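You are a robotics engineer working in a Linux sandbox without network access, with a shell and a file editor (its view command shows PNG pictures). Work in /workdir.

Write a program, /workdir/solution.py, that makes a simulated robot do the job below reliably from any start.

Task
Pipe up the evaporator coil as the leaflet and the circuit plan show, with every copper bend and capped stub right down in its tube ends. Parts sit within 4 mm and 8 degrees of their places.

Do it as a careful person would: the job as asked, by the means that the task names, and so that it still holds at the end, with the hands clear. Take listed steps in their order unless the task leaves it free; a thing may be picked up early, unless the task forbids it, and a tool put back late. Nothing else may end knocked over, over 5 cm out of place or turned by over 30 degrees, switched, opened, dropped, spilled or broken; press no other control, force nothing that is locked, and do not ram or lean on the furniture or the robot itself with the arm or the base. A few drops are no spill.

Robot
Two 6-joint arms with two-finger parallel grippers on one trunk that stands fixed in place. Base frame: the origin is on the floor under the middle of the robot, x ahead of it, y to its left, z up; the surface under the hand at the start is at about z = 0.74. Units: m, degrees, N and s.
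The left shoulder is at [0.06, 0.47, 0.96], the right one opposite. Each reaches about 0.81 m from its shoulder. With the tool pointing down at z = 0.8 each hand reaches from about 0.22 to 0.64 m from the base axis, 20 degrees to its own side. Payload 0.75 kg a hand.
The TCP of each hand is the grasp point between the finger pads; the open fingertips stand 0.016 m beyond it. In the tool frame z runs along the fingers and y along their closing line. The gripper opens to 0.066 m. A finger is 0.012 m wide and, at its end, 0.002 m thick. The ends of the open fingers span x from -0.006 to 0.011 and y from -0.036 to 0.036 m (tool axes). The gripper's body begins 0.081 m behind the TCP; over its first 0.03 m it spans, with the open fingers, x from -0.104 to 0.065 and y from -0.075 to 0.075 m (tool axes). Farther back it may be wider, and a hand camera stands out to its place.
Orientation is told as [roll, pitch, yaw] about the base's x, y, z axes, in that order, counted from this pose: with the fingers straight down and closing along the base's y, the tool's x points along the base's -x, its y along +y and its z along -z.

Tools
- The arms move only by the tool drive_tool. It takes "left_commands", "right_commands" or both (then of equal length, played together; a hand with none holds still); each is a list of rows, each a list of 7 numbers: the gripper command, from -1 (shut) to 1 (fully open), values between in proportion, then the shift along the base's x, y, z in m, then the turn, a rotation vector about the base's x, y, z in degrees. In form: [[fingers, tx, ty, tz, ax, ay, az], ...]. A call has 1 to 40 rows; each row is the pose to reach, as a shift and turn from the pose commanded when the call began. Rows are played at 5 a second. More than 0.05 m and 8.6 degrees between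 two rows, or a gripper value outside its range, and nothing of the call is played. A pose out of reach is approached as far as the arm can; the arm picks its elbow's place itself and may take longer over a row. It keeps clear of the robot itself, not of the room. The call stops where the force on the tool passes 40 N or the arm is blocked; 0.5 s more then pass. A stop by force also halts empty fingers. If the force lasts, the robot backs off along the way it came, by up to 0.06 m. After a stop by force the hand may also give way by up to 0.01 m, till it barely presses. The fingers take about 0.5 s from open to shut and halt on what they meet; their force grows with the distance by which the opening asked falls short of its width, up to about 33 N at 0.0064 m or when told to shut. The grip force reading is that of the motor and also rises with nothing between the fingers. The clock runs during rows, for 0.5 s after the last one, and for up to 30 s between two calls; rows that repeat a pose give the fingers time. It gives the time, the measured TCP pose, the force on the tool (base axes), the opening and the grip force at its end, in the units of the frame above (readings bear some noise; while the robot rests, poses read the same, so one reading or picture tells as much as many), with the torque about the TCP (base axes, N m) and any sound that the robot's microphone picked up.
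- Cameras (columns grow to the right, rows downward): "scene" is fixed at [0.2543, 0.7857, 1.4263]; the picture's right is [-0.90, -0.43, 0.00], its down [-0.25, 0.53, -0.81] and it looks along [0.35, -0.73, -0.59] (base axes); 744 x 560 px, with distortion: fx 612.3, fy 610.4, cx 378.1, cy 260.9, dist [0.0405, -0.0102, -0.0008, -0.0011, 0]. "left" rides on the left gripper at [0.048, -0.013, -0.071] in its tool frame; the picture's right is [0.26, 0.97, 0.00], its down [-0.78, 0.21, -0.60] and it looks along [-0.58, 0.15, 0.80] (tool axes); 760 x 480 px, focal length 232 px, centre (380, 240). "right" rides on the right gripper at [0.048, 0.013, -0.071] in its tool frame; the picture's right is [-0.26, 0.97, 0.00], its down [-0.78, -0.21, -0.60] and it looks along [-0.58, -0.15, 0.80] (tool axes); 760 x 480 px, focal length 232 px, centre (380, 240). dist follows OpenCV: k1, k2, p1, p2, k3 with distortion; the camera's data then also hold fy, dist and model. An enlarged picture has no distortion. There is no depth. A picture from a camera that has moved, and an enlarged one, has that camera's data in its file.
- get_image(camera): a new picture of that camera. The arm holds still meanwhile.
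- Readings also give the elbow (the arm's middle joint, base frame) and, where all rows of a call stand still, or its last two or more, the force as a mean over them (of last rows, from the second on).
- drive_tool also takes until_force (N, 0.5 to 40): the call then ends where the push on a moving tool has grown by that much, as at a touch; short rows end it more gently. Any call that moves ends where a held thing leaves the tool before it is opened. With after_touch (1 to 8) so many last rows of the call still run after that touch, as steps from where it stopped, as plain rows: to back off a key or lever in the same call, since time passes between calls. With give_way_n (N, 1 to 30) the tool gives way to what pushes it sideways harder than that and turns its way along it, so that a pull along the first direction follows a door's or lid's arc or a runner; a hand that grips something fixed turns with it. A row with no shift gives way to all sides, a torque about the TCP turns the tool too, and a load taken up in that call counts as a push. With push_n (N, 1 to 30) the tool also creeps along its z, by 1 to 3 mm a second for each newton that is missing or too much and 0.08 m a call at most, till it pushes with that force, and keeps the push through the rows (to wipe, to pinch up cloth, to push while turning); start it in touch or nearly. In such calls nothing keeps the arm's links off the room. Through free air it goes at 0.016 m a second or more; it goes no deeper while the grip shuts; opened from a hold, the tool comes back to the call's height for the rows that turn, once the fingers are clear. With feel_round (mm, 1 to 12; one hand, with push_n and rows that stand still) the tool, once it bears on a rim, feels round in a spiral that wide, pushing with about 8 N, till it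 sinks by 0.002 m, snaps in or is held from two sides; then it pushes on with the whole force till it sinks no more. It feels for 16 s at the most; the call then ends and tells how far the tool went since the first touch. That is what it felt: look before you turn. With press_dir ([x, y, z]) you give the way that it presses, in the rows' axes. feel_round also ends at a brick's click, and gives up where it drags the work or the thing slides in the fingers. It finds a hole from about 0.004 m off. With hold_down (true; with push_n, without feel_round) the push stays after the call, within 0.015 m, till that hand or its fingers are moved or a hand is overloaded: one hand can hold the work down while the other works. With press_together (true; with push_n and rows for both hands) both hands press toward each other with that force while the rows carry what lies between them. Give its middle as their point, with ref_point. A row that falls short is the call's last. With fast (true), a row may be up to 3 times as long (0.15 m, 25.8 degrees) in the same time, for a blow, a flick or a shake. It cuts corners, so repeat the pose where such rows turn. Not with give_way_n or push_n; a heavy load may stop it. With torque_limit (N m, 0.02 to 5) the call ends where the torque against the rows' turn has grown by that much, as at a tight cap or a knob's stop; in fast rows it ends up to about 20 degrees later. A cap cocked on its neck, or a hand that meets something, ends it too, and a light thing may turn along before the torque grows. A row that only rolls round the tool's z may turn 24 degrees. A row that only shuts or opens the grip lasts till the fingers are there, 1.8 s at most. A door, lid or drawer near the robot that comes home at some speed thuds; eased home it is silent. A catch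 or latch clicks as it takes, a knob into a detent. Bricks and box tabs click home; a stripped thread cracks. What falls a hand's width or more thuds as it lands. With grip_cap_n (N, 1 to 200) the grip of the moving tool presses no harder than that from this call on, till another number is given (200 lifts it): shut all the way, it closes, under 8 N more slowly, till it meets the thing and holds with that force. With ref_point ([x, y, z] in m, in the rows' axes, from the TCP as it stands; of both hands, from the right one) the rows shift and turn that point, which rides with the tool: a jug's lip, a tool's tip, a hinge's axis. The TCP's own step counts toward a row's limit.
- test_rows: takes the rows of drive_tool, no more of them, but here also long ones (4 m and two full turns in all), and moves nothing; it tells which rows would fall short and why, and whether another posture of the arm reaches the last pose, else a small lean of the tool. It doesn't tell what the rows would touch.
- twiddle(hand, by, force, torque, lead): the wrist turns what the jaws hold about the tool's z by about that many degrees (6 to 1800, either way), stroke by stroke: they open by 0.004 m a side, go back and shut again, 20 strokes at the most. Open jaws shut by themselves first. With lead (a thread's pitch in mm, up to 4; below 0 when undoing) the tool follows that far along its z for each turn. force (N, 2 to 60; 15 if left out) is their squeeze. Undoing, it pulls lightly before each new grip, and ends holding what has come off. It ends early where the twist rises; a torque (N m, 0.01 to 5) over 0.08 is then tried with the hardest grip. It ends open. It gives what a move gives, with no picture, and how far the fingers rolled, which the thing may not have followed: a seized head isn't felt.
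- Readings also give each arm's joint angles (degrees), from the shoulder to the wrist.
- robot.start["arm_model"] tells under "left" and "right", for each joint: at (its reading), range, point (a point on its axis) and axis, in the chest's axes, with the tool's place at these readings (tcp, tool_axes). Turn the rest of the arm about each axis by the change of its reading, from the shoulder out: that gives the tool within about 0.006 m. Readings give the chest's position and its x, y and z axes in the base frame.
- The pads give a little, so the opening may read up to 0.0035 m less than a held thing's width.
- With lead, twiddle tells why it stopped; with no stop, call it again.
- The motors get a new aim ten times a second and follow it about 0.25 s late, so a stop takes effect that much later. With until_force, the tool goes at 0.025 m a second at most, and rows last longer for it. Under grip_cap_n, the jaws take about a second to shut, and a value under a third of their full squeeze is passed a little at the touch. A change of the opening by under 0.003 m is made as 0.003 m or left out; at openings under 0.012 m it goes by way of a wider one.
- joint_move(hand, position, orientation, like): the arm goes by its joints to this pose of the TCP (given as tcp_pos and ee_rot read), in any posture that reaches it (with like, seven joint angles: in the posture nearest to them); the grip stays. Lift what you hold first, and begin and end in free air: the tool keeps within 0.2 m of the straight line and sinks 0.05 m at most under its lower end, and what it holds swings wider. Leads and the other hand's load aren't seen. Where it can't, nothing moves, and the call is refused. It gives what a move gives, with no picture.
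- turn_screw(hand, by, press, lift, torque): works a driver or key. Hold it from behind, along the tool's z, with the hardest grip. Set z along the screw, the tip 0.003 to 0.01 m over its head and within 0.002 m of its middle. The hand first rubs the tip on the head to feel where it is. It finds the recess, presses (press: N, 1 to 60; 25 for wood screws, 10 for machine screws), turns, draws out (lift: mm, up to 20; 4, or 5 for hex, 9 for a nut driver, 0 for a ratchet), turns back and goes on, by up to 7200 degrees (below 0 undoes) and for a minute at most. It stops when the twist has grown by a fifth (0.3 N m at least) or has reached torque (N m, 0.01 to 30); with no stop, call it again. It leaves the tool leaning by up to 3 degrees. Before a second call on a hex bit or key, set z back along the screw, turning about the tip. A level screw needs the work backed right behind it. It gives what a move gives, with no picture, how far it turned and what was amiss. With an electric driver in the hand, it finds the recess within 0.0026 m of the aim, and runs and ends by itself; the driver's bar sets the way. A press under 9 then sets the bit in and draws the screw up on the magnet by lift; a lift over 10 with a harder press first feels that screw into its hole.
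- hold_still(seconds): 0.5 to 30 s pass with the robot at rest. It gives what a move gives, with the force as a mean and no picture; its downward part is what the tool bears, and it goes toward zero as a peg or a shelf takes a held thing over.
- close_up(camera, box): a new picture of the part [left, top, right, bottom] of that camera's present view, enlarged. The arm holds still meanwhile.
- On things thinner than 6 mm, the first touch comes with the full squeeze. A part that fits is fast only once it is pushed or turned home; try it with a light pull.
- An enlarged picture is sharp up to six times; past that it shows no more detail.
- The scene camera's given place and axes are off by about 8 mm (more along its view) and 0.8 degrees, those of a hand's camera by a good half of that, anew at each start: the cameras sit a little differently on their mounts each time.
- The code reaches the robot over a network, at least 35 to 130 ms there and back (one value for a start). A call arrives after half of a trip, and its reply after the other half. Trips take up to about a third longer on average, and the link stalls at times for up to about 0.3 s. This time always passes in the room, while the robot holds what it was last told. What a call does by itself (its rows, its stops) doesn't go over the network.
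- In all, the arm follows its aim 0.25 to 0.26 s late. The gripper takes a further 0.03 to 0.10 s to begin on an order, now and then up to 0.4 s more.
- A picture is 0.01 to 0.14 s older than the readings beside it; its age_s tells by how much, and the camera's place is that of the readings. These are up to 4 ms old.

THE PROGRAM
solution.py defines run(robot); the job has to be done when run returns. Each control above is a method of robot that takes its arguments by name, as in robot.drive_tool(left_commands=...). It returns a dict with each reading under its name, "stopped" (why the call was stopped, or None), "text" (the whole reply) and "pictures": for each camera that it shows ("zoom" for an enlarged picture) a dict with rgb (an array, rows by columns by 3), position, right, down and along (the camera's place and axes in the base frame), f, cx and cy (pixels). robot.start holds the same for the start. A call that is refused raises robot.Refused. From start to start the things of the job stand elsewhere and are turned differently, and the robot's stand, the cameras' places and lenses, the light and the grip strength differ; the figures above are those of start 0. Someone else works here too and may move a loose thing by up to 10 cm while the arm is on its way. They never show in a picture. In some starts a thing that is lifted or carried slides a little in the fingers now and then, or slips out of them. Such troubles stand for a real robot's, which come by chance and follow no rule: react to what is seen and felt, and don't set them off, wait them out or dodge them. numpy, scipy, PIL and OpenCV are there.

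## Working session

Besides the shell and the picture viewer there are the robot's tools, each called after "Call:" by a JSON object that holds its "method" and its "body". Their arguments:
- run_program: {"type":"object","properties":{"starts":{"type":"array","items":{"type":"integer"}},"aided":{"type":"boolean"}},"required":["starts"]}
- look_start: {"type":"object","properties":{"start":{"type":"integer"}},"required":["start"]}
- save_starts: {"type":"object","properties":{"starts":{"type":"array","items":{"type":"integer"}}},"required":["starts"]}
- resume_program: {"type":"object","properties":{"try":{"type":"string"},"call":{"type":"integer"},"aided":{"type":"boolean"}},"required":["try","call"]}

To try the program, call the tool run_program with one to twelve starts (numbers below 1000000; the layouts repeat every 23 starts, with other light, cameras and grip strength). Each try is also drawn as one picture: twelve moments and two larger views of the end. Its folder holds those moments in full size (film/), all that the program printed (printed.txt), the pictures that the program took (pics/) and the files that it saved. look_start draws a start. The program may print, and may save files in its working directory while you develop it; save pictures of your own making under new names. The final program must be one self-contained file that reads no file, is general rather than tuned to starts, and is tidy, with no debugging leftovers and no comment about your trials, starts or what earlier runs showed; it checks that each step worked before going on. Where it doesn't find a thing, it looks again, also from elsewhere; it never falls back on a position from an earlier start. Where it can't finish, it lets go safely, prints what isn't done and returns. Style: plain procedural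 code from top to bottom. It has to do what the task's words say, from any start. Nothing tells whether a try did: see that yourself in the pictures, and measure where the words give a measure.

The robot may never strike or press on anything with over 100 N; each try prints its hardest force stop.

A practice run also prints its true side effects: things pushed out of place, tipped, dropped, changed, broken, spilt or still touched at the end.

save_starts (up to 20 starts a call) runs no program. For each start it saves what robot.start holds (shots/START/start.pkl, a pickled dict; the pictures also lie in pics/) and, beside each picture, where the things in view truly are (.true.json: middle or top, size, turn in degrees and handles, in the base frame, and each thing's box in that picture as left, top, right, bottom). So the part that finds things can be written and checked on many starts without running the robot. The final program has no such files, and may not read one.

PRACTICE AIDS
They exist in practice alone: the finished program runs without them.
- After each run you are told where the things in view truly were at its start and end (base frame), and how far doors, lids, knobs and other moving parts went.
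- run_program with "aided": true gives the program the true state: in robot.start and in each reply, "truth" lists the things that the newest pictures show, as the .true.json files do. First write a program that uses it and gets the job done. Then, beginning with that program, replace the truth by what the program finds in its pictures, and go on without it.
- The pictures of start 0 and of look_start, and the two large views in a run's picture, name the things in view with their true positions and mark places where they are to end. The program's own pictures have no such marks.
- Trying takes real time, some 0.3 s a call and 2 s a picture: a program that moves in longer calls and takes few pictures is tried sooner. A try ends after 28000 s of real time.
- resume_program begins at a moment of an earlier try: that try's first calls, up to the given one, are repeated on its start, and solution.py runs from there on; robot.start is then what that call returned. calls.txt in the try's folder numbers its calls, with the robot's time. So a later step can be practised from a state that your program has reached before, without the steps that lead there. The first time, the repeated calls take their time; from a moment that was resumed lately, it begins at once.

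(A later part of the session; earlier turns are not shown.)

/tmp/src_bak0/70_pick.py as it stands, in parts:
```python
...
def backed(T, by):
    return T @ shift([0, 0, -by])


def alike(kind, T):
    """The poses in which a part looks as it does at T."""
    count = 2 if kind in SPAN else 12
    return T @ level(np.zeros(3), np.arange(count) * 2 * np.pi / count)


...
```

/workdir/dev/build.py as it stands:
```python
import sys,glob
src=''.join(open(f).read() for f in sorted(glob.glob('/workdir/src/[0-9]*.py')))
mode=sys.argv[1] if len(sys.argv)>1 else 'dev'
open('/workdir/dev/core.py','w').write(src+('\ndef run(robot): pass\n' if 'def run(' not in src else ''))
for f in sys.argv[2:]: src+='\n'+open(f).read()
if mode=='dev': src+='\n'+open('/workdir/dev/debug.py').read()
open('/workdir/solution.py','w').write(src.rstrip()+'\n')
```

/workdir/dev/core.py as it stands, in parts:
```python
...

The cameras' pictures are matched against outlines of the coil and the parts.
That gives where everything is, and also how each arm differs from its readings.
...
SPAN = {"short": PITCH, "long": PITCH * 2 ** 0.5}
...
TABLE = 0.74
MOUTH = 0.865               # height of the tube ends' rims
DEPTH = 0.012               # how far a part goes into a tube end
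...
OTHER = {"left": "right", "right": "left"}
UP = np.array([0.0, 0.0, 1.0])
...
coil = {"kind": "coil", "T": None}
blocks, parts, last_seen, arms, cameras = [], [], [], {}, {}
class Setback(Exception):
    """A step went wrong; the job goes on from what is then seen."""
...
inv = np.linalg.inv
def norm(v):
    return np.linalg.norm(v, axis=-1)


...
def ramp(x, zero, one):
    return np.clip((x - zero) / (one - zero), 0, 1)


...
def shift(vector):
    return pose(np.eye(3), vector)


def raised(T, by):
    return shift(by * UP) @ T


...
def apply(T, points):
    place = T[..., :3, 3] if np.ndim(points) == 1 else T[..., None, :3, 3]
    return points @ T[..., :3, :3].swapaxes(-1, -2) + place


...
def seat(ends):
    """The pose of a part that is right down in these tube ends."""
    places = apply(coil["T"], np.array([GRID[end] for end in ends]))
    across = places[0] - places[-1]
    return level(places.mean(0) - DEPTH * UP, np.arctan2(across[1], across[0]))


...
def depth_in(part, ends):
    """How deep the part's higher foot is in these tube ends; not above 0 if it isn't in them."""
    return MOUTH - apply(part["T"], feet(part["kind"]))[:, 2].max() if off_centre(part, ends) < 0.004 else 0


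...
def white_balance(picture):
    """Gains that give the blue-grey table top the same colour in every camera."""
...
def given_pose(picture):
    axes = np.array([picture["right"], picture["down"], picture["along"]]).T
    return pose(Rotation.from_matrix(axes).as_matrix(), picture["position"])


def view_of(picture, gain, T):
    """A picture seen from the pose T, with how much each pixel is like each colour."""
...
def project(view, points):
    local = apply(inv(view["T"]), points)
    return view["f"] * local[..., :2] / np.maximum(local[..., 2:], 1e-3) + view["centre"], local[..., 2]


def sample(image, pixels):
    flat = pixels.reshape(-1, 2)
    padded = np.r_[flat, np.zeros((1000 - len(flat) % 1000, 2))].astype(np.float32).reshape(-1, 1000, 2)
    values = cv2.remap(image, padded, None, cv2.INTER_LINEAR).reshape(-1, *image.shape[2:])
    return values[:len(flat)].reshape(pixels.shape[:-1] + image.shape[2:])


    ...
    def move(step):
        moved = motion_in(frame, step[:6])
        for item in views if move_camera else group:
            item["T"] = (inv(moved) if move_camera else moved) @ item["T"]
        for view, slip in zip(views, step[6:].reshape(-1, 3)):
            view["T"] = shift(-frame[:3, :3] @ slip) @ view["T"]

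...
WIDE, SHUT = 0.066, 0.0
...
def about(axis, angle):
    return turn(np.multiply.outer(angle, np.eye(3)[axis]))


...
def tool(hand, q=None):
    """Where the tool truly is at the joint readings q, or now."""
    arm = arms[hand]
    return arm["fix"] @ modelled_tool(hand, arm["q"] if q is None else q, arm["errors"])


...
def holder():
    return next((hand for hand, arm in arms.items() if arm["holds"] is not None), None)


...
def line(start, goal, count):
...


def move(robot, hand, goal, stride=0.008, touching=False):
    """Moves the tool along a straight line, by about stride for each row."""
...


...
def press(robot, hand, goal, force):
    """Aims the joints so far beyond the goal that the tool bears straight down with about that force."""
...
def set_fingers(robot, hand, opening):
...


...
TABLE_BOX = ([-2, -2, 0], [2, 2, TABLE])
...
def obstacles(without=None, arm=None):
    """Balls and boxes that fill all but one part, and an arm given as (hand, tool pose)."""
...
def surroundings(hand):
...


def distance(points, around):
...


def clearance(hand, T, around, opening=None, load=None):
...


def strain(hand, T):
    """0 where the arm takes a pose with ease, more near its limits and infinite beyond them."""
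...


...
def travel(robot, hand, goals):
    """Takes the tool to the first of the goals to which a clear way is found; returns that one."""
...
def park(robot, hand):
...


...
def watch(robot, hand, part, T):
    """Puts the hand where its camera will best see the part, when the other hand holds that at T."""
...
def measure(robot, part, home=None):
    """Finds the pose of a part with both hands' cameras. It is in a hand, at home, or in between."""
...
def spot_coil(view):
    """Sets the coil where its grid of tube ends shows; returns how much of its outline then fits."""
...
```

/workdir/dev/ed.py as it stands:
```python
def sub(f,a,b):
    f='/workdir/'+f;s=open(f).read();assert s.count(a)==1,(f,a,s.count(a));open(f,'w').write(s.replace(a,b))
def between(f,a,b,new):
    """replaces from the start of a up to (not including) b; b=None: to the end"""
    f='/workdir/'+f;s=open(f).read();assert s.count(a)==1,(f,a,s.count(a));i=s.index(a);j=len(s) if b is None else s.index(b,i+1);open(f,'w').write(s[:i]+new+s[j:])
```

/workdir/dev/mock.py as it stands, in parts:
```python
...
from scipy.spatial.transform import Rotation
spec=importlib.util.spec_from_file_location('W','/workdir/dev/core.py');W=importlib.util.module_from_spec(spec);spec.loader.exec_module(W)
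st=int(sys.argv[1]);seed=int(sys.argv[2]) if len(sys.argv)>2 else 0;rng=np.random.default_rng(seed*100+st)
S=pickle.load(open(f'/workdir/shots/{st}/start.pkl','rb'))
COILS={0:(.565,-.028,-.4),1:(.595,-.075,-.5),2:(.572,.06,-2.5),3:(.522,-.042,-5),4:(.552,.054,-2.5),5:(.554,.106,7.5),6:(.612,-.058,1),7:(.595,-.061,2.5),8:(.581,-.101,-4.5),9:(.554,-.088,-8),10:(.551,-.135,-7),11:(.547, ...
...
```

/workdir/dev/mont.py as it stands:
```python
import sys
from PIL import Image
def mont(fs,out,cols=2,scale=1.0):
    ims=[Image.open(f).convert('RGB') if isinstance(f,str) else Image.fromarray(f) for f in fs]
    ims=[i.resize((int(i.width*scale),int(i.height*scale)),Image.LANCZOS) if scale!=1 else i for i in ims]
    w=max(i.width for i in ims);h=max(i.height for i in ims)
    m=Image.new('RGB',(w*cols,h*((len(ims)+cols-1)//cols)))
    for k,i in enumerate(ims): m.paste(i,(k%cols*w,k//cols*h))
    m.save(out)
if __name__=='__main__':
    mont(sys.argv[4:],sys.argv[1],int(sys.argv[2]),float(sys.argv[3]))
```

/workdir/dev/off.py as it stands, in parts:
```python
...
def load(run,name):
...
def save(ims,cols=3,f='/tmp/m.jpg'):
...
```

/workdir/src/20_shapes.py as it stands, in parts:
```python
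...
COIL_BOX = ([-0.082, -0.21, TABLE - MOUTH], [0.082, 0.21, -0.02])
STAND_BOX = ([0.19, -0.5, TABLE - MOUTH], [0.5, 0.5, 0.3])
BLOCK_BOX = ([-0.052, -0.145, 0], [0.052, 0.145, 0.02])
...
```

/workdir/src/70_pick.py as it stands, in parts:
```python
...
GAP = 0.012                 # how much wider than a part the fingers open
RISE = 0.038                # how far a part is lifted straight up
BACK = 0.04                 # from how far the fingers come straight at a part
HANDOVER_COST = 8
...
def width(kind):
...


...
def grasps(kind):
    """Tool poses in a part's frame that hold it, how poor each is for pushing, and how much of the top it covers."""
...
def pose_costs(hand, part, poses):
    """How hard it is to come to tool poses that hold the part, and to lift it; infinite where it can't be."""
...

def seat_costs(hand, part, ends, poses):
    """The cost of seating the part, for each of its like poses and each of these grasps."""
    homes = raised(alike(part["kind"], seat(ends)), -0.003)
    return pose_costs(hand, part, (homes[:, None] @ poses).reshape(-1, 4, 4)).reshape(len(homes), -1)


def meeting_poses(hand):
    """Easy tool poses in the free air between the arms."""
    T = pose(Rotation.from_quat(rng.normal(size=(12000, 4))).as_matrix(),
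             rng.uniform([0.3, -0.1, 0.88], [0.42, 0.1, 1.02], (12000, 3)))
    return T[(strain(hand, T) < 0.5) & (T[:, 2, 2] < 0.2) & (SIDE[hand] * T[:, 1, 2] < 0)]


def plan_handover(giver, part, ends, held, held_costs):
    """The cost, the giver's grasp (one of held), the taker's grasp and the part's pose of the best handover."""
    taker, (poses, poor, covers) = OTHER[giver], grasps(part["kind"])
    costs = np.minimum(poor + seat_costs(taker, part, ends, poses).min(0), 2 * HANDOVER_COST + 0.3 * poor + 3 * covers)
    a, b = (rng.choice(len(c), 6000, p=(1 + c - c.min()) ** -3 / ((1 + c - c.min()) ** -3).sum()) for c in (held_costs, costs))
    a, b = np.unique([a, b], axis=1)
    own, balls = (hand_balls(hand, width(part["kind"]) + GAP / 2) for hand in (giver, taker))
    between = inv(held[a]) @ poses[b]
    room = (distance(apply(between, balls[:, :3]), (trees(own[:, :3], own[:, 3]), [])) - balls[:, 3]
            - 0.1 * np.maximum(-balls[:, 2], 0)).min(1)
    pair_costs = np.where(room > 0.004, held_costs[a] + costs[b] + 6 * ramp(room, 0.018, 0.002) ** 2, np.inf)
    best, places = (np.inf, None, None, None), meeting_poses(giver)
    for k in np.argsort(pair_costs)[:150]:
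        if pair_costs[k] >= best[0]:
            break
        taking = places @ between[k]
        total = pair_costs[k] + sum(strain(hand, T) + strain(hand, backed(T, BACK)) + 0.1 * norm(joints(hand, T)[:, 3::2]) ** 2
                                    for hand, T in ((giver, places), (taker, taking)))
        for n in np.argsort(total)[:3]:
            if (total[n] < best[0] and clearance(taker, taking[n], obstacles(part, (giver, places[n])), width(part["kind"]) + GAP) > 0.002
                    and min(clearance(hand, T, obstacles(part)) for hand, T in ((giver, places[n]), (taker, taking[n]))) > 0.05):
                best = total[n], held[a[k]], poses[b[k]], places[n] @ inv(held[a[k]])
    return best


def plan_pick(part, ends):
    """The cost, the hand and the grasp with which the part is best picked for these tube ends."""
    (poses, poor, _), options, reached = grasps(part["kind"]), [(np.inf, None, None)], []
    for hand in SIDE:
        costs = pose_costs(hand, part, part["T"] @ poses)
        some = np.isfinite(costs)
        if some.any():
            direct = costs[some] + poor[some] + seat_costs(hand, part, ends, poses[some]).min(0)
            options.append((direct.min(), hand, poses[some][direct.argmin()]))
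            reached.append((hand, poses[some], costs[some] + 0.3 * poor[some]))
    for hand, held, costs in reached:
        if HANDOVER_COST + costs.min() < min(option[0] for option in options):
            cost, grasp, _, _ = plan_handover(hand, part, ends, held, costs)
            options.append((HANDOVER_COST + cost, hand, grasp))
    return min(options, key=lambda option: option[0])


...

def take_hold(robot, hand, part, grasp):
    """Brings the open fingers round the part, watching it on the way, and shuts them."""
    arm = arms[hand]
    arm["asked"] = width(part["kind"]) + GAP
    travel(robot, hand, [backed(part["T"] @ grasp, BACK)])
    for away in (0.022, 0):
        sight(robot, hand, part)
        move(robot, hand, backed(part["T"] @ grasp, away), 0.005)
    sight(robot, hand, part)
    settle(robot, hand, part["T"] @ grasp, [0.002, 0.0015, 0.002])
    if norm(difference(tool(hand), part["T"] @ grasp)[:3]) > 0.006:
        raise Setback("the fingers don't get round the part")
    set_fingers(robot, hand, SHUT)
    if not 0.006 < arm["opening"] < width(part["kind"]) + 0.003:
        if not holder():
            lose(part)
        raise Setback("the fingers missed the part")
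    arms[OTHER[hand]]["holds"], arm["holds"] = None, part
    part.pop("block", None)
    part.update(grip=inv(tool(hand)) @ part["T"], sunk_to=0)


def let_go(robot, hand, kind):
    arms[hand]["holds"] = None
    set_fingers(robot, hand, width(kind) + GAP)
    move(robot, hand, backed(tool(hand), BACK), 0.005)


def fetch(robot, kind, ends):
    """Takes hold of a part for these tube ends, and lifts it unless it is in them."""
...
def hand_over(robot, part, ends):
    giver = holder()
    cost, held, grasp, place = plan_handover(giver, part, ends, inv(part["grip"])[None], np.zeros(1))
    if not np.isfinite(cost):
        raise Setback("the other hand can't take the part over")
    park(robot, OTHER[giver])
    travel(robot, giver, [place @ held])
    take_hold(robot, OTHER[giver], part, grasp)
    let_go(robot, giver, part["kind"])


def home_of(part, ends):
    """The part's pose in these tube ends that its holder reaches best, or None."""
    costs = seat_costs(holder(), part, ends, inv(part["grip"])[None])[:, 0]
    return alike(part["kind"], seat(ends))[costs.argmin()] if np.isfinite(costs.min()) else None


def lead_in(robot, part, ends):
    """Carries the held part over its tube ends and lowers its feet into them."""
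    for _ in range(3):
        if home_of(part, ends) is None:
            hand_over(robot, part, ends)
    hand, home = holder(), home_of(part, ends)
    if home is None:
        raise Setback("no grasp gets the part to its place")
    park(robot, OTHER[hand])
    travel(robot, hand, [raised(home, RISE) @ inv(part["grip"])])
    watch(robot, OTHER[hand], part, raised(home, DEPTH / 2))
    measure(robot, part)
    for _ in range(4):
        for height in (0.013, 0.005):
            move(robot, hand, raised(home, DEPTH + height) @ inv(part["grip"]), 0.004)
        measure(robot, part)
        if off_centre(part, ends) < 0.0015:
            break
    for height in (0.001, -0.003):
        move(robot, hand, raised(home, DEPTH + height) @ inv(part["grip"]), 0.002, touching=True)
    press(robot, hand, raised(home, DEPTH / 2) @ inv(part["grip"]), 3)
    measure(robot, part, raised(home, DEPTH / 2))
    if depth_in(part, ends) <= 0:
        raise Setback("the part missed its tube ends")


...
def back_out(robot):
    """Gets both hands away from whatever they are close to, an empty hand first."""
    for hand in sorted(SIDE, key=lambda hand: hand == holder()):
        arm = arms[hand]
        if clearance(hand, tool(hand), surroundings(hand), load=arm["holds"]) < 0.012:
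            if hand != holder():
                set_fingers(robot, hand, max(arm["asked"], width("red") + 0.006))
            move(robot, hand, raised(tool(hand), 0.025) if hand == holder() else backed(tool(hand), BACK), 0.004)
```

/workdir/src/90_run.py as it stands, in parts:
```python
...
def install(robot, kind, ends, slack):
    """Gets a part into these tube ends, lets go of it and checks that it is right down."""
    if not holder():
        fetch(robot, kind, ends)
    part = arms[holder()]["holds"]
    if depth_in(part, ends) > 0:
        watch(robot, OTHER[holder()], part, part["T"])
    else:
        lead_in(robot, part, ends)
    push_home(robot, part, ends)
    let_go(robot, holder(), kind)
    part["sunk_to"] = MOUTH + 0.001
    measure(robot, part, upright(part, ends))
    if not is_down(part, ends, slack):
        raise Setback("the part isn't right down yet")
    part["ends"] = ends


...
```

```bash
cd /workdir && cat > /tmp/ed3.py <<'EOF'
import sys; sys.path.insert(0,'/workdir/dev')
from ed import *
f='src/70_pick.py'
between(f,'def seat_costs','def meeting_poses','''def place_costs(hand, part, T, poses):
    """The cost of putting the part at T, for each of its like poses and each of these grasps."""
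    places = raised(alike(part["kind"], T), -0.003)
    return pose_costs(hand, part, (places[:, None] @ poses).reshape(-1, 4, 4)).reshape(len(places), -1)


def relay_spot(part):
    """A free spot on the table that both hands reach."""
    spots = np.mgrid[0.26:0.44:0.01, -0.1:0.1:0.01, TABLE + 0.05:1].reshape(3, -1).T
    balls, boxes = obstacles(part)
    room = distance(spots, (balls, [(T, box) for T, box in boxes if box is not TABLE_BOX]))
    return shift(spots[np.argmax(3 * np.minimum(room, 0.09) - norm(spots[:, :2] - [0.32, 0]))] - 0.05 * UP)


def onward_costs(hand, part, ends, poses):
    """For each grasp, the cost of seating the part or, if it is a stub, of standing it ready for the other hand."""
    costs = place_costs(hand, part, seat(ends), poses).min(0)
    if part["kind"] not in SPAN and costs.min() > HANDOVER_COST:
        costs = np.minimum(costs, HANDOVER_COST + place_costs(hand, part, relay_spot(part), poses).min(0))
    return costs


''')
sub(f,'poor + seat_costs(taker, part, ends, poses).min(0)','poor + onward_costs(taker, part, ends, poses)')
sub(f,'seat_costs(hand, part, ends, poses[some]).min(0)','onward_costs(hand, part, ends, poses[some])')
between(f,'def home_of','    for _ in range(4):\n        for height in (0.013','''def reachable(part, T):
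    """Of the held part's poses like T, the one that its holder reaches best, or None."""
    costs = place_costs(holder(), part, T, inv(part["grip"])[None])[:, 0]
    return alike(part["kind"], T)[costs.argmin()] if np.isfinite(costs.min()) else None


def hover(robot, part, T):
    """Carries the held part over the pose T, and sees how it sits in the fingers."""
    hand = holder()
    park(robot, OTHER[hand])
    travel(robot, hand, [raised(T, RISE) @ inv(part["grip"])])
    watch(robot, OTHER[hand], part, raised(T, DEPTH / 2))
    measure(robot, part)


def stand_up(robot, part, T):
    """Stands the held stub on the table."""
    hand = holder()
    hover(robot, part, T)
    move(robot, hand, raised(T, 0.008) @ inv(part["grip"]), 0.004)
    measure(robot, part)
    move(robot, hand, T @ inv(part["grip"]), 0.002, touching=True)
    press(robot, hand, T @ inv(part["grip"]), 4)
    part["T"] = shift(np.r_[part["T"][:2, 3], TABLE])
    let_go(robot, hand, WIDE)


def bring(robot, kind, ends):
    """Gets a part into a hand that can seat it in these tube ends, and returns it."""
    for _ in range(5):
        if not holder():
            fetch(robot, kind, ends)
        part = arms[holder()]["holds"]
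        if depth_in(part, ends) > 0 or reachable(part, seat(ends)) is not None:
            return part
        spot = None if kind in SPAN else reachable(part, relay_spot(part))
        if spot is None:
            hand_over(robot, part, ends)
        else:
            stand_up(robot, part, spot)
    raise Setback("no grasp gets the part to its place")


def lead_in(robot, part, ends):
    """Carries the held part over its tube ends and lowers its feet into them."""
    hand, home = holder(), reachable(part, seat(ends))
    hover(robot, part, home)
    if reachable(part, seat(ends)) is None:
        raise Setback("the part has slid too far in the fingers")
''')
between(f,'def let_go','    move(robot, hand, backed(tool(hand), BACK), 0.005)\n\n\ndef fetch','''def let_go(robot, hand, opening):
    arms[hand]["holds"] = None
    set_fingers(robot, hand, opening)
''')
sub(f,'let_go(robot, giver, part["kind"])','let_go(robot, giver, width(part["kind"]) + GAP)')
f='src/90_run.py'
sub(f,'''    if not holder():
        fetch(robot, kind, ends)
    part = arms[holder()]["holds"]
''','''    part = bring(robot, kind, ends)
''')
sub(f,'let_go(robot, holder(), kind)','let_go(robot, holder(), width(kind) + GAP)')
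EOF
python3 /tmp/ed3.py && python3 dev/build.py dev && export OMP_NUM_THREADS=1 OPENBLAS_NUM_THREADS=1; for s in 5 1 2 3 9 10; do echo $s; done | timeout 570 xargs -P2 -I{} sh -c 'python3 dev/mock.py {} 2>&1 | grep -v "^released" | tail -12';  grep -E "HAND|SETB" /tmp/mock{1,2,3,5,9,10}/log.txt | sed -E 's/ +/ /g' | cut -c1-220 | head -30
```

```text
MOCK 1 0 seated 14 sim 1133 pics 219 real 75
MOCK 5 0 seated 14 sim 1201 pics 218 real 87
Trying again: no short part can be taken.
Trying again: no short part can be taken.
Trying again: no short part can be taken.
Giving up: no short part can be taken.
Not done: the short part in the tube ends [(1, 7), (2, 7)].
Not done: the long part in the tube ends [(1, 2), (2, 3)].
Not done: the long part in the tube ends [(1, 6), (0, 7)].
Not done: the blue part in the tube ends [(1, 1)].
Not done: the blue part in the tube ends [(2, 6)].
Not done: the red part in the tube ends [(2, 4)].
Not done: the red part in the tube ends [(2, 0)].
MOCK 3 0 seated 7 sim 611 pics 118 real 42
MOCK 2 0 seated 14 sim 1046 pics 211 real 71
Trying again: no short part can be taken.
Trying again: no short part can be taken.
Trying again: no short part can be taken.
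Giving up: no short part can be taken.
Not done: the short part in the tube ends [(1, 7), (2, 7)].
Not done: the long part in the tube ends [(1, 2), (2, 3)].
Not done: the long part in the tube ends [(1, 6), (0, 7)].
Not done: the blue part in the tube ends [(1, 1)].
Not done: the blue part in the tube ends [(2, 6)].
Not done: the red part in the tube ends [(2, 4)].
Not done: the red part in the tube ends [(2, 0)].
MOCK 10 0 seated 7 sim 659 pics 124 real 47
COLLISION right -0.0013 [0.56 0.07 0.9 ] t 604
COLLISION right -0.0032 [0.56 0.07 0.9 ] t 604
COLLISION right -0.0039 [0.56 0.07 0.9 ] t 604
COLLISION right -0.0036 [0.56 0.07 0.91] t 604
COLLISION right -0.0023 [0.55 0.07 0.91] t 604
COLLISION right -0.0023 [0.55 0.07 0.91] t 614
MOCK 9 0 seated 14 sim 1134 pics 233 real 76
/tmp/mock1/log.txt:[3 c179 t335 r24] HANDOVER left 1.9 [24. 1. 40.] [-0.44 -0.29 -0.85] [-0.27 0.95 -0.18] -> [-20. -0. 43.] [ 0.73 0.01 -0.68] [-0.01 1. 0.01] at [351. 54. 916.] cpu 2.1
/tmp/mock1/log.txt:[3 c189 t354 r26] HANDOVER left 1.1 [24. 1. 40.] [-0.44 -0.29 -0.85] [-0.27 0.95 -0.18] -> [-17. -0. 47.] [ 0.69 0.16 -0.71] [-0.12 0.99 0.12] at [328. 46. 867.] cpu 1.0
/tmp/mock1/log.txt:[4 c232 t418 r31] HANDOVER left 2.3 [21. 1. 44.] [-0.45 -0.39 -0.8 ] [-0.28 0.92 -0.28] -> [-20. -0. 43.] [ 0.69 0.16 -0.71] [-0.14 0.99 0.09] at [391. 60. 921.] cpu 1.2
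/tmp/mock1/log.txt:[4 c243 t440 r32] HANDOVER left 1.4 [21. 1. 44.] [-0.45 -0.39 -0.81] [-0.29 0.92 -0.28] -> [-20. -0. 43.] [ 0.69 0.16 -0.71] [-0.14 0.99 0.09] at [408. 55. 881.] cpu 0.7
/tmp/mock1/log.txt:[5 c286 t502 r38] HANDOVER left 18.6 [13. 1. 49.] [-0.39 -0.58 -0.71] [-0.22 0.81 -0.54] -> [-25. 0. 9.] [-0.8 0.06 0.59] [ 0.08 1. -0. ] at [428. 2. 987.] cpu 2.1
/tmp/mock3/log.txt:[5 c253 t448 r31] HANDOVER right 1.7 [-20. 0. 43.] [ 0.68 -0.08 -0.73] [ 0.07 1. -0.04] -> [24. 0. 40.] [-0.48 -0.11 -0.87] [-0.1 0.99 -0.07] at [386. 29. 897.] cpu 1.8
/tmp/mock3/log.txt:[5 c264 t472 r33] HANDOVER right 0.9 [-20. -1. 44.] [ 0.68 -0.07 -0.73] [ 0.06 1. -0.04] -> [21. -0. 44.] [-0.46 0.06 -0.89] [0.04 1. 0.04] at [355. 63. 853.] cpu 1.2
/tmp/mock3/log.txt:[7 c347 t611 r41] SETBACK in install no short part can be taken
/tmp/mock3/log.txt:[7 c347 t611 r41] SETBACK in install no short part can be taken
/tmp/mock3/log.txt:[7 c347 t611 r41] SETBACK in install no short part can be taken
/tmp/mock3/log.txt:[7 c347 t611 r41] SETBACK in install no short part can be taken
/tmp/mock3/log.txt:[7 c347 t611 r41] SETBACK in install no short part can be taken
/tmp/mock3/log.txt:[7 c347 t611 r41] SETBACK in install no short part can be taken
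/tmp/mock3/log.txt:[7 c347 t611 r41] SETBACK in install no short part can be taken
/tmp/mock3/log.txt:[7 c347 t611 r41] SETBACK in install no short part can be taken
/tmp/mock3/log.txt:[7 c347 t611 r41] SETBACK in install no short part can be taken
/tmp/mock3/log.txt:[7 c347 t611 r42] SETBACK in install no short part can be taken
/tmp/mock5/log.txt:[10 c488 t898 r64] HANDOVER right 18.4 [ 2. -1. 53.] [ 0.3 -0.14 -0.94] [ 0.42 0.91 -0. ] -> [-2. -0. 13.] [0.98 0.19 0.01] [ 0.19 -0.98 0. ] at [356. 86. 976.] cpu 7.3
/tmp/mock9/log.txt:[3 c177 t326 r24] HANDOVER left 1.9 [24. 1. 40.] [-0.44 -0.29 -0.85] [-0.27 0.95 -0.18] -> [-20. -0. 43.] [ 0.69 0.16 -0.71] [-0.14 0.99 0.09] at [388. 35. 890.] cpu 2.3
/tmp/mock9/log.txt:[3 c188 t349 r26] HANDOVER left 1.2 [24. 1. 40.] [-0.44 -0.28 -0.85] [-0.27 0.95 -0.18] -> [-17. -0. 47.] [ 0.69 0.16 -0.71] [-0.12 0.99 0.12] at [321. 47. 877.] cpu 1.3
/tmp/mock9/log.txt:[4 c231 t414 r31] HANDOVER left 2.3 [21. 1. 44.] [-0.43 -0.49 -0.76] [-0.35 0.87 -0.35] -> [-20. -0. 43.] [ 0.65 0.07 -0.76] [-0.06 1. 0.04] at [391. 79. 935.] cpu 1.9
/tmp/mock9/log.txt:[4 c242 t437 r33] HANDOVER left 1.4 [21. 2. 44.] [-0.43 -0.49 -0.76] [-0.35 0.87 -0.36] -> [-20. -0. 43.] [ 0.65 0.07 -0.76] [-0.06 1. 0.04] at [345. 65. 879.] cpu 0.9
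/tmp/mock9/log.txt:[5 c285 t501 r37] HANDOVER left 10.8 [24. 2. 39.] [-0.42 -0.69 -0.59] [-0.6 0.7 -0.4] -> [-24. -0. 34.] [ 0.61 0.59 -0.52] [-0.63 0.76 0.13] at [358. 67. 945.] cpu 0.6
/tmp/mock9/log.txt:[5 c296 t526 r38] HANDOVER left 8.3 [24. 2. 39.] [-0.41 -0.69 -0.59] [-0.6 0.69 -0.4 ] -> [-24. -0. 34.] [ 0.61 0.59 -0.52] [-0.63 0.76 0.13] at [389. 67. 976.] cpu 0.5
/tmp/mock9/log.txt:[9 c478 t801 r57] HANDOVER right 21.2 [19. 6. 59.] [ 0.39 -0.73 -0.57] [ 0.7 -0.17 0.7 ] -> [-38. -0. 11.] [ 0.97 0.09 -0.24] [ 0.09 -1. -0. ] at [409. 84. 935.] cpu 1.7
/tmp/mock10/log.txt:[3 c177 t328 r24] HANDOVER left 2.3 [20. 1. 43.] [-0.53 -0.5 -0.68] [ 0.44 -0.85 0.29] -> [-24. -0. 41.] [ 0.3 0.04 -0.95] [ 0.04 -1. -0.03] at [348. -82. 840.] cpu 2.3
/tmp/mock10/log.txt:[3 c189 t355 r27] HANDOVER left 1.1 [20. 1. 43.] [-0.53 -0.5 -0.68] [ 0.44 -0.85 0.29] -> [-21. -1. 45.] [ 0.31 0.16 -0.94] [ 0.13 -0.98 -0.13] at [336. -91. 877.] cpu 1.4
/tmp/mock10/log.txt:[4 c235 t436 r32] HANDOVER left 2.9 [24. 2. 40.] [-0.25 -0.63 -0.74] [-0.59 0.7 -0.4 ] -> [-20. -0. 43.] [ 0.59 0.19 -0.78] [-0.17 0.98 0.11] at [364. 43. 873.] cpu 1.9
/tmp/mock10/log.txt:[4 c246 t459 r34] HANDOVER left 1.3 [24. 3. 40.] [-0.25 -0.63 -0.74] [-0.59 0.7 -0.4 ] -> [-20. -0. 43.] [ 0.65 0.07 -0.76] [-0.06 1. 0.04] at [323. 31. 890.] cpu 1.2
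/tmp/mock10/log.txt:[7 c366 t659 r46] SETBACK in install no short part can be taken
```

```bash
cd /workdir && grep -E "FOUND|PICK" /tmp/mock3/log.txt | sed -E 's/ +/ /g' | cut -c1-600 | head -10;  grep -E "PICK" /tmp/mock10/log.txt | sed -E 's/ +/ /g' | cut -c1-200 | sed -n 7,8p; grep -vE "match|look" /tmp/mock9/log.txt | awk '{t=substr($3,2)+0; if (t>560 && t<620) print}' | sed -E 's/ +/ /g' | cut -c1-170
```

```text
[0 c55 t141 r10] FOUND 14 missing [] [('short', [743.0, 239.0, 751.0], 0), ('short', [696.0, 256.0, 751.0], 0), ('short', [649.0, 272.0, 751.0], 0), ('short', [602.0, 289.0, 751.0], 0), ('short', [555.0, 306.0, 751.0], 0), ('red', [421.0, 213.0, 741.0], 0), ('red', [275.0, 203.0, 740.0], 0), ('long', [698.0, -394.0, 748.0], 0), ('long', [648.0, -395.0, 748.0], 0), ('short', [598.0, -396.0, 748.0], 0), ('short', [548.0, -397.0, 749.0], 0), ('short', [498.0, -399.0, 749.0], 0), ('blue', [397.0, -314.0, 741.0], 0), ('blue', [272.0, -331.0, 740.0], 0)] cpu 3.5
[0 c55 t141 r11] PICK short [555. 306. 751.] [(0, 1), (0, 2)] 0.7 left [13. 1. 49.] [-0.44 -0.29 -0.85] [-0.11 0.96 -0.27] cpu 1.0
[1 c91 t196 r15] PICK short [ 498. -399. 749.] [(0, 5), (0, 6)] 0.2 right [ 3. -0. 53.] [-0.14 0.2 -0.97] [0. 0.98 0.2 ] cpu 0.9
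[2 c128 t261 r18] PICK short [604. 289. 747.] [(2, 1), (2, 2)] 0.1 left [ 3. 0. 53.] [-0.08 -0.16 -0.98] [-0. 0.99 -0.16] cpu 0.6
[3 c165 t321 r22] PICK short [651. 273. 748.] [(0, 4), (1, 4)] 1.9 left [-8. 1. 52.] [ 0.45 -0.57 -0.69] [ 0.22 0.82 -0.53] cpu 0.3
[4 c202 t377 r25] PICK short [698. 256. 748.] [(0, 3), (1, 3)] 1.7 left [-8. 1. 52.] [ 0.35 -0.58 -0.73] [ 0.22 0.81 -0.54] cpu 0.2
[5 c253 t448 r29] PICK short [745. 239. 748.] [(0, 0), (1, 0)] inf None cpu 0.1
[5 c253 t448 r31] PICK short [ 548. -398. 747.] [(0, 0), (1, 0)] 9.7 right [-20. 0. 43.] [ 0.68 -0.08 -0.73] [ 0.07 1. -0.04] cpu 2.4
[6 c310 t552 r37] PICK short [745. 239. 748.] [(1, 5), (2, 5)] inf None cpu 0.1
[6 c310 t552 r37] PICK short [ 599. -395. 747.] [(1, 5), (2, 5)] 0.0 right [ 3. 0. 53.] [ 0.01 -0.09 -1. ] [-0. 1. -0.09] cpu 0.7
[5 c289 t523 r38] PICK short [ 502. -434. 747.] [(0, 0), (1, 0)] 2.8 right [-9. -1. 52.] [ 0.69 0.38 -0.62] [-0.16 0.91 0.38] cpu 0.7
[6 c329 t597 r43] PICK short [742. 186. 748.] [(1, 5), (2, 5)] inf None cpu 0.1
[5 c314 t562 r39] travel right [588. 96. 926.] q [ 50. 63. 30. -23. 32. 35.] err [-0.2 0.4 0.1 0. -0. -0. ] cpu 0.1
[5 c316 t570 r40] travel left [612. 193. 990.] q [-16. 42. 46. -43. 76. 73.] err [ 0.3 0. 0.3 0. -0.1 0.1] cpu 0.1
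[5 c316 t570 r40] watch left [-43. 179. 149.] cpu 0.5
[5 c318 t570 r40] MEAS 169 0.99 off 0.6 z 39.2 tilt 0.5 grip [-23.1 0.4 33.6] cpu 0.3
[5 c319 t572 r40] move right err [ 0.6 0.1 0.1 -0.1 0. -0.1] F [0, 0, 0] open 0.0107 cpu 0.0
[5 c320 t573 r40] move right err [ 0.3 -0.7 0.1 0. 0. -0. ] F [0, 0, 0] open 0.0107 cpu 0.0
[5 c322 t573 r40] MEAS 152 0.99 off 0.5 z 17.1 tilt 0.1 grip [-23.1 0.3 33.5] cpu 0.2
[5 c323 t575 r40] move right err [-0.1 -0.2 -0.3 -0. 0. 0. ] F [0, 0, 0] open 0.0107 cpu 0.0
[5 c324 t576 r40] move right err [ 0.2 0.2 -0.3 0. 0.1 0. ] F [0, 0, 0] open 0.0107 cpu 0.0
[5 c325 t577 r40] press right 3 err [ 0. 0.4 -5.7 -0. -0.1 0. ] F [0, 0, 0] open 0.0107 cpu 0.0
[5 c327 t577 r40] MEAS 75 0.95 off 1.7 z 0.4 tilt 3.9 grip [-24. 0.2 31.8] cpu 0.2
[5 c328 t579 r40] press right 5 err [ 0.7 -0.4 1.7 -0.3 3.9 0. ] F [0, 0, 0] open 0.0107 cpu 0.0
[5 c329 t581 r40] press right 10 err [ 0.6 -0.4 1.7 -0.3 4. 0. ] F [0, 0, 0] open 0.0107 cpu 0.0
[5 c330 t582 r40] press right 14 err [ 0.6 -0.8 1.5 -0.2 3.9 0.1] F [0, 0, 0] open 0.0107 cpu 0.0
[5 c331 t584 r41] press right 19 err [ 0.7 -0.7 1.6 -0.3 3.9 0. ] F [0, 0, 0] open 0.0107 cpu 0.0
[5 c332 t585 r41] press right 0 err [-0. -0.2 -0. 0. -0. 0.1] F [0, 0, 0] open 0.0107 cpu 0.0
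[5 c334 t585 r41] MEAS 76 0.96 off 1.7 z 0.5 tilt 4.1 grip [-24. 0.2 31.7] cpu 0.2
[5 c335 t587 r41] press right 5 err [ 0.8 0.1 2.3 -0.1 4.2 -0. ] F [0, 0, 0] open 0.0107 cpu 0.0
[5 c336 t589 r41] press right 11 err [ 0.8 0. 2.2 -0.1 4.1 0.1] F [0, 0, 0] open 0.0107 cpu 0.0
[5 c337 t590 r41] press right 16 err [ 1. 0. 2.4 -0. 4.1 -0. ] F [0, 0, 0] open 0.0107 cpu 0.0
[5 c338 t592 r41] press right 22 err [ 0.7 0. 2.1 -0.1 4.2 -0.1] F [0, 0, 0] open 0.0107 cpu 0.0
[5 c339 t593 r41] press right 0 err [-0. -0.2 0.1 0.1 -0.1 0. ] F [0, 0, 0] open 0.0107 cpu 0.0
[5 c341 t593 r41] MEAS 77 0.95 off 1.8 z 0.4 tilt 4.1 grip [-24. 0.2 31.7] cpu 0.2
[5 c342 t595 r41] press right 5 err [ 0.4 -0.3 1.9 -0.3 4.1 0.1] F [0, 0, 0] open 0.0107 cpu 0.0
[5 c343 t597 r41] press right 12 err [ 0.7 -0.4 1.8 -0.2 4.1 0.1] F [0, 0, 0] open 0.0107 cpu 0.0
[5 c344 t598 r41] press right 18 err [ 0.6 -0.1 2.1 -0.3 4.2 0.1] F [0, 0, 0] open 0.0107 cpu 0.0
[5 c345 t600 r41] press right 25 err [ 0.5 -0.3 1.8 -0.3 4.1 0.1] F [0, 0, 0] open 0.0107 cpu 0.0
[5 c346 t601 r41] press right 0 err [-0.1 0.1 0.1 0.1 0.1 0. ] F [0, 0, 0] open 0.0107 cpu 0.0
[5 c348 t601 r41] MEAS 76 0.93 off 1.7 z 0.4 tilt 4.0 grip [-24. 0.2 31.7] cpu 0.2
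[5 c349 t602 r41] fingers right 0.0247 F [0, 0, 0] open 0.0247 30.0 cpu 0.0
[5 c350 t605 r41] move right err [-0.4 0.1 -0.1 0.1 -0. 0. ] F [0, 0, 0] open 0.0247 cpu 0.0
[5 c352 t605 r42] MEAS 124 0.98 off 0.4 z 0.2 tilt 0.3 grip [-24. 0.2 31.7] cpu 0.3
[6 c352 t605 r42] DONE 6 short z 0.3 tilt 0.3 cpu 5.6
[6 c352 t605 r43] PICK short [ 550. -424. 748.] [(1, 5), (2, 5)] 0.0 right [ 3. 0. 53.] [ 0.01 -0.09 -1. ] [-0. 1. -0.09] cpu 0.8
[6 c354 t613 r43] travel left [ 356. 481. 1087.] q [ 0. -30. 115. -0. 70. 0.] err [-0.2 0.4 0.1 -0. -0.1 0. ] cpu 0.1
```

```bash
cd /workdir && python3 dev/mont.py /tmp/m.jpg 3 0.7 shots/{3,10,6,5,9,11}/pics/000_scene.png && python3 - <<'EOF'
import pickle,json,glob
S=pickle.load(open('/workdir/shots/3/start.pkl','rb'))
m=S['arm_model']['left'];print({k:(v if k!='joints' else [j['range'] for j in v]) for k,v in m.items()} if isinstance(m,dict) else m)
names=set()
for f in glob.glob('/workdir/shots/*/pics/*.true.json'):
    for t in json.load(open(f))['things']: names.add(t['name'])
print(names)
EOF
```

```text
{'at': [-43.12, 1.84, 0.0, 87.29, -0.07, 92.48, -43.02], 'range': [[-175.0, 175.0], [-104.0, 70.0], [0.0, 0.0], [2.0, 178.0], [-175.0, 175.0], [-105.0, 126.0], [-175.0, 175.0]], 'point': [[0.06, 0.47, -0.0481], [0.06, 0.47, 0.0], [0.06, 0.47, 0.0], [0.1105, 0.5173, 0.2979], [0.2564, 0.654, 0.301], [0.3294, 0.7223, 0.3025], [0.3272, 0.7204, 0.1978]], 'axis': [[0.0, 0.0, -1.0], [-0.6835, 0.7299, 0.0], [0.0, 0.0, 0.0], [-0.6835, 0.7299, 0.0], [-0.7298, -0.6835, -0.0151], [-0.6836, 0.7299, 0.0012], [0.0214, 0.0184, 0.9996]], 'slides': [False, False, False, False, False, False, False], 'tcp': [0.3252, 0.7186, 0.1028], 'tool_axes': [[-0.9998, -0.0025, 0.0207], [-0.0029, 0.9998, -0.0184], [-0.0206, -0.0184, -0.9996]]}
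{'red inlet stub', 'blue outlet stub', 'blue buffer capacitor', 'drilled bend block', 'short return bend', 'spun copper drier', 'long crossover bend'}
```

View /tmp/m.jpg

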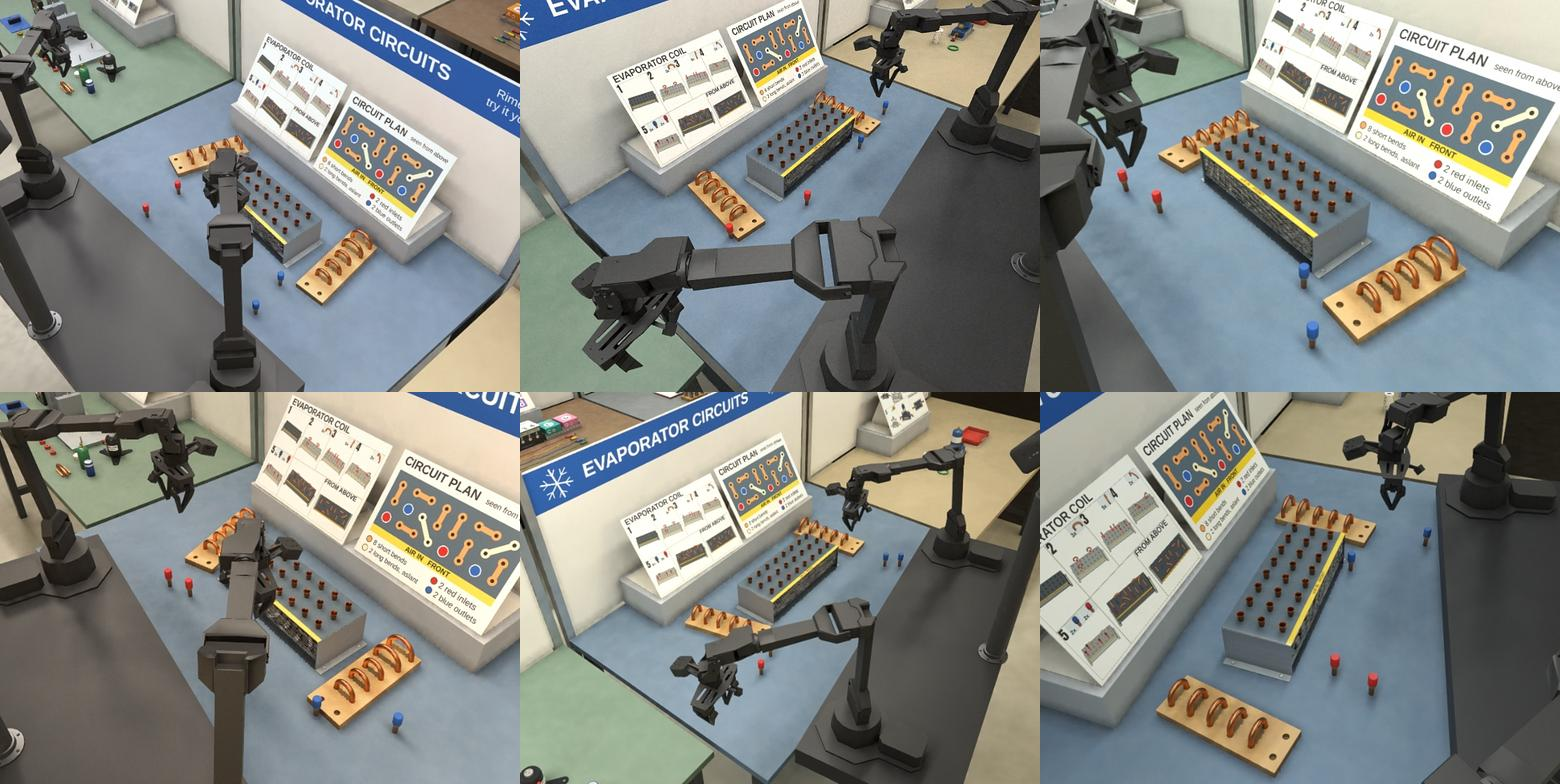

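```bash
cd /workdir && cat > dev/stand.py <<'EOF'
import sys;sys.path.insert(0,'/workdir/dev')
from off import *
ims=[]
for st in range(12):
    S=pickle.load(open(f'/workdir/shots/{st}/start.pkl','rb'));p=S['pictures']['scene']
    v=view_of(p,white_balance(p),given_pose(p));v['arms']=np.full(v['image'].shape[:2],9,np.float32)
    sh=spot_coil(v);print(st,round(sh,2),coil['T'][:2,3]*1e3,np.degrees(np.arctan2(coil['T'][1,0],coil['T'][0,0])).round(1))
    x,y=np.meshgrid(np.arange(.40,0,-.002),np.arange(.6,-.6,-.002),indexing='ij')
    P=apply(coil['T'],np.stack([x,y,np.full_like(x,TABLE-MOUTH)],-1));im=sample(v['image'],project(v,P)[0]).clip(0,255).astype(np.uint8).copy()
    for xx in(.15,.2,.25,.3): cv2.line(im,(0,int((.4-xx)/.002)),(600,int((.4-xx)/.002)),(255,0,255) if xx==.2 else (0,255,0),1)
    cv2.putText(im,str(st),(5,190),0,.7,(255,255,0),2);ims.append(im)
save(ims,3)
EOF
python3 dev/stand.py
```

```text
0 0.97 [564.42 -18.93] -0.5
1 0.96 [590.75 -69.72] -0.8
2 0.66 [571.94 -40.22] -2.5
3 0.75 [522.63 -41.98] -4.8
4 0.93 [551.67  53.73] -2.9
5 0.75 [553.48 105.2 ] 7.3
6 0.96 [612.34 -57.8 ] 0.7
7 0.98 [594.99 -61.54] 2.4
8 0.97 [ 581.31 -100.92] -4.4
9 0.97 [554.44 -89.83] -8.8
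10 0.98 [ 550.96 -134.21] -6.7
11 0.98 [546.94 -53.61] -10.5
```

View /tmp/m.jpg

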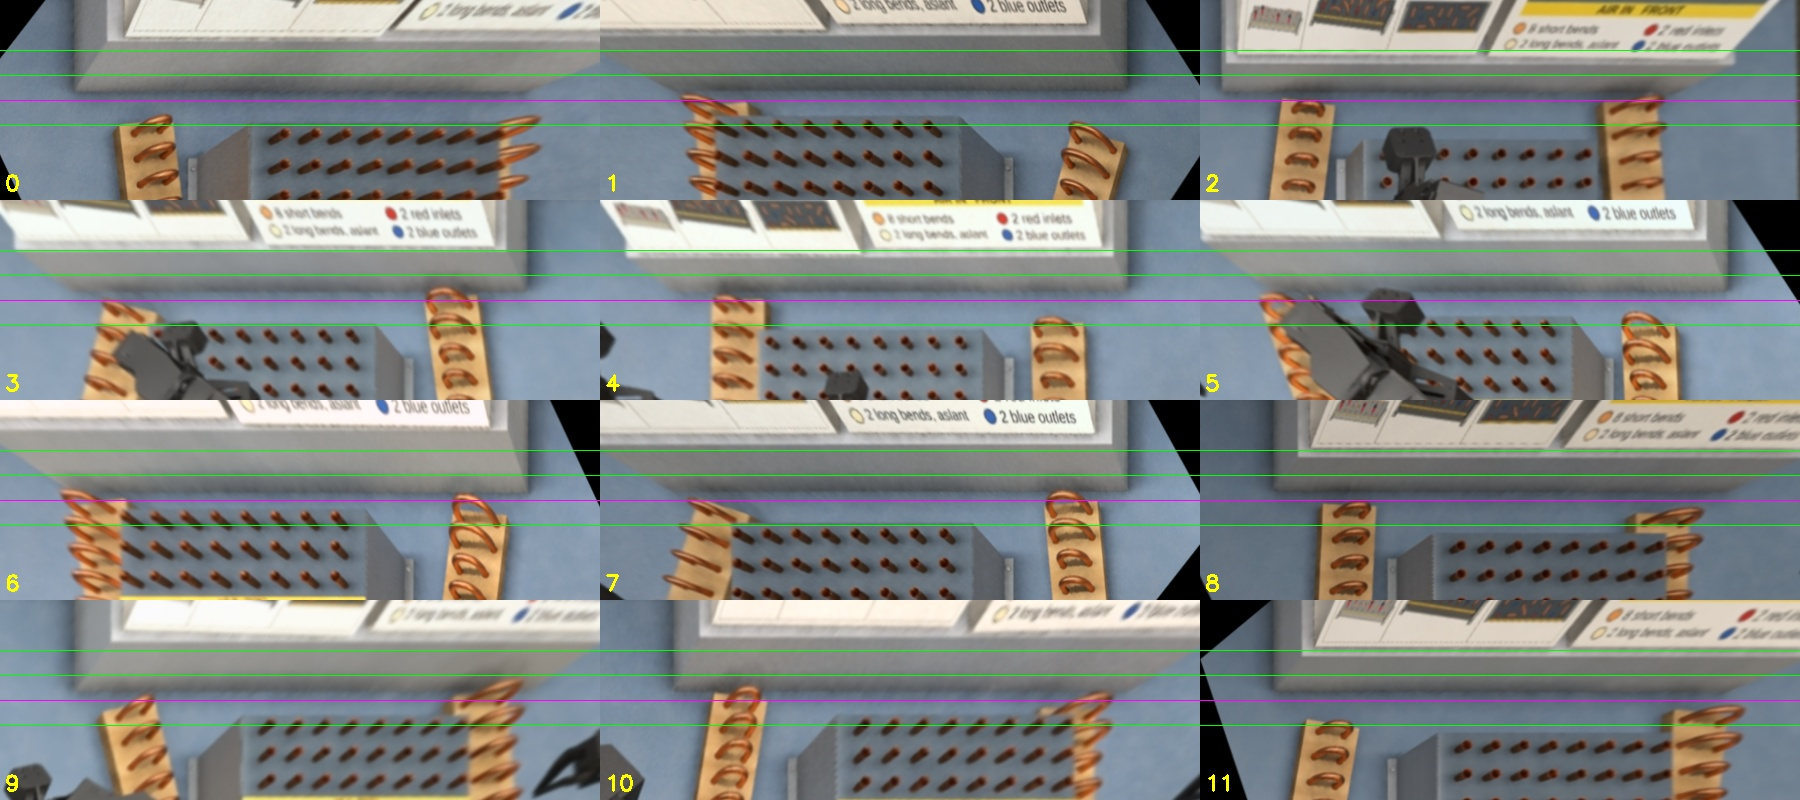

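```bash
cd /workdir && cat > /tmp/ed4.py <<'EOF'
import sys; sys.path.insert(0,'/workdir/dev')
from ed import *
sub('src/20_shapes.py','STAND_BOX = ([0.19, -0.5, TABLE - MOUTH], [0.5, 0.5, 0.3])','STAND_BOX = ([0.217, -0.5, TABLE - MOUTH], [0.5, 0.5, 0.3])')
f='src/70_pick.py'
sub(f,'def take_hold','''def way_out(hand, T):
    """The clearest direction in which the open fingers leave the pose T."""
    angles = np.radians(np.arange(-75, 76, 15))
    ways = -about(1, angles)[:, :, 2] @ T[:3, :3].T
    path = shift(np.linspace(0.005, BACK, 8)[:, None, None] * ways) @ T
    room = clearance(hand, path.reshape(-1, 4, 4), surroundings(hand), arms[hand]["asked"]).reshape(8, -1)
    return ways[np.argmin((ramp(room, 0.008, -0.008) ** 2).sum(0) + 0.2 * angles ** 2
                          + 0.1 * np.minimum(strain(hand, path[-1]), 100))]


def take_hold''')
sub(f,'''    travel(robot, hand, [backed(part["T"] @ grasp, BACK)])
''','''    way = way_out(hand, part["T"] @ grasp)
    travel(robot, hand, [shift(BACK * way) @ part["T"] @ grasp])
''')
sub(f,'backed(part["T"] @ grasp, away), 0.005)','shift(away * way) @ part["T"] @ grasp, 0.005)')
sub(f,'move(robot, hand, backed(tool(hand), BACK), 0.005)','move(robot, hand, shift(BACK * way_out(hand, tool(hand))) @ tool(hand), 0.005)')
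between(f,'        if clearance(hand, tool(hand), surroundings(hand), load',None,'''        if clearance(hand, tool(hand), surroundings(hand), load=arm["holds"]) > 0.012:
            continue
        if hand == holder():
            move(robot, hand, raised(tool(hand), 0.025), 0.004)
        else:
            let_go(robot, hand, max(arm["asked"], width("red") + GAP / 2))


''')
EOF
python3 /tmp/ed4.py && python3 dev/build.py dev && export OMP_NUM_THREADS=1 OPENBLAS_NUM_THREADS=1; for s in 3 10 4 6 7 8 9 11; do echo $s; done | timeout 570 xargs -P2 -I{} sh -c 'python3 dev/mock.py {} 2>&1 | grep -vE "^released|^Not done" | uniq | tail -8'
```

```text
COLLISION left -0.0012 [0.56 0.26 0.79] t 152
Trying again: no short part can be taken.
Giving up: no short part can be taken.
MOCK 10 0 seated 7 sim 660 pics 124 real 46
MOCK 3 0 seated 14 sim 1092 pics 219 real 65
MOCK 4 0 seated 14 sim 1020 pics 203 real 64
MOCK 6 0 seated 14 sim 1069 pics 215 real 70
MOCK 7 0 seated 14 sim 1043 pics 209 real 67
Trying again: the part isn't right down yet.
MOCK 8 0 seated 14 sim 1237 pics 249 real 81
MOCK 9 0 seated 14 sim 1062 pics 217 real 74
MOCK 11 0 seated 14 sim 1002 pics 205 real 65
```

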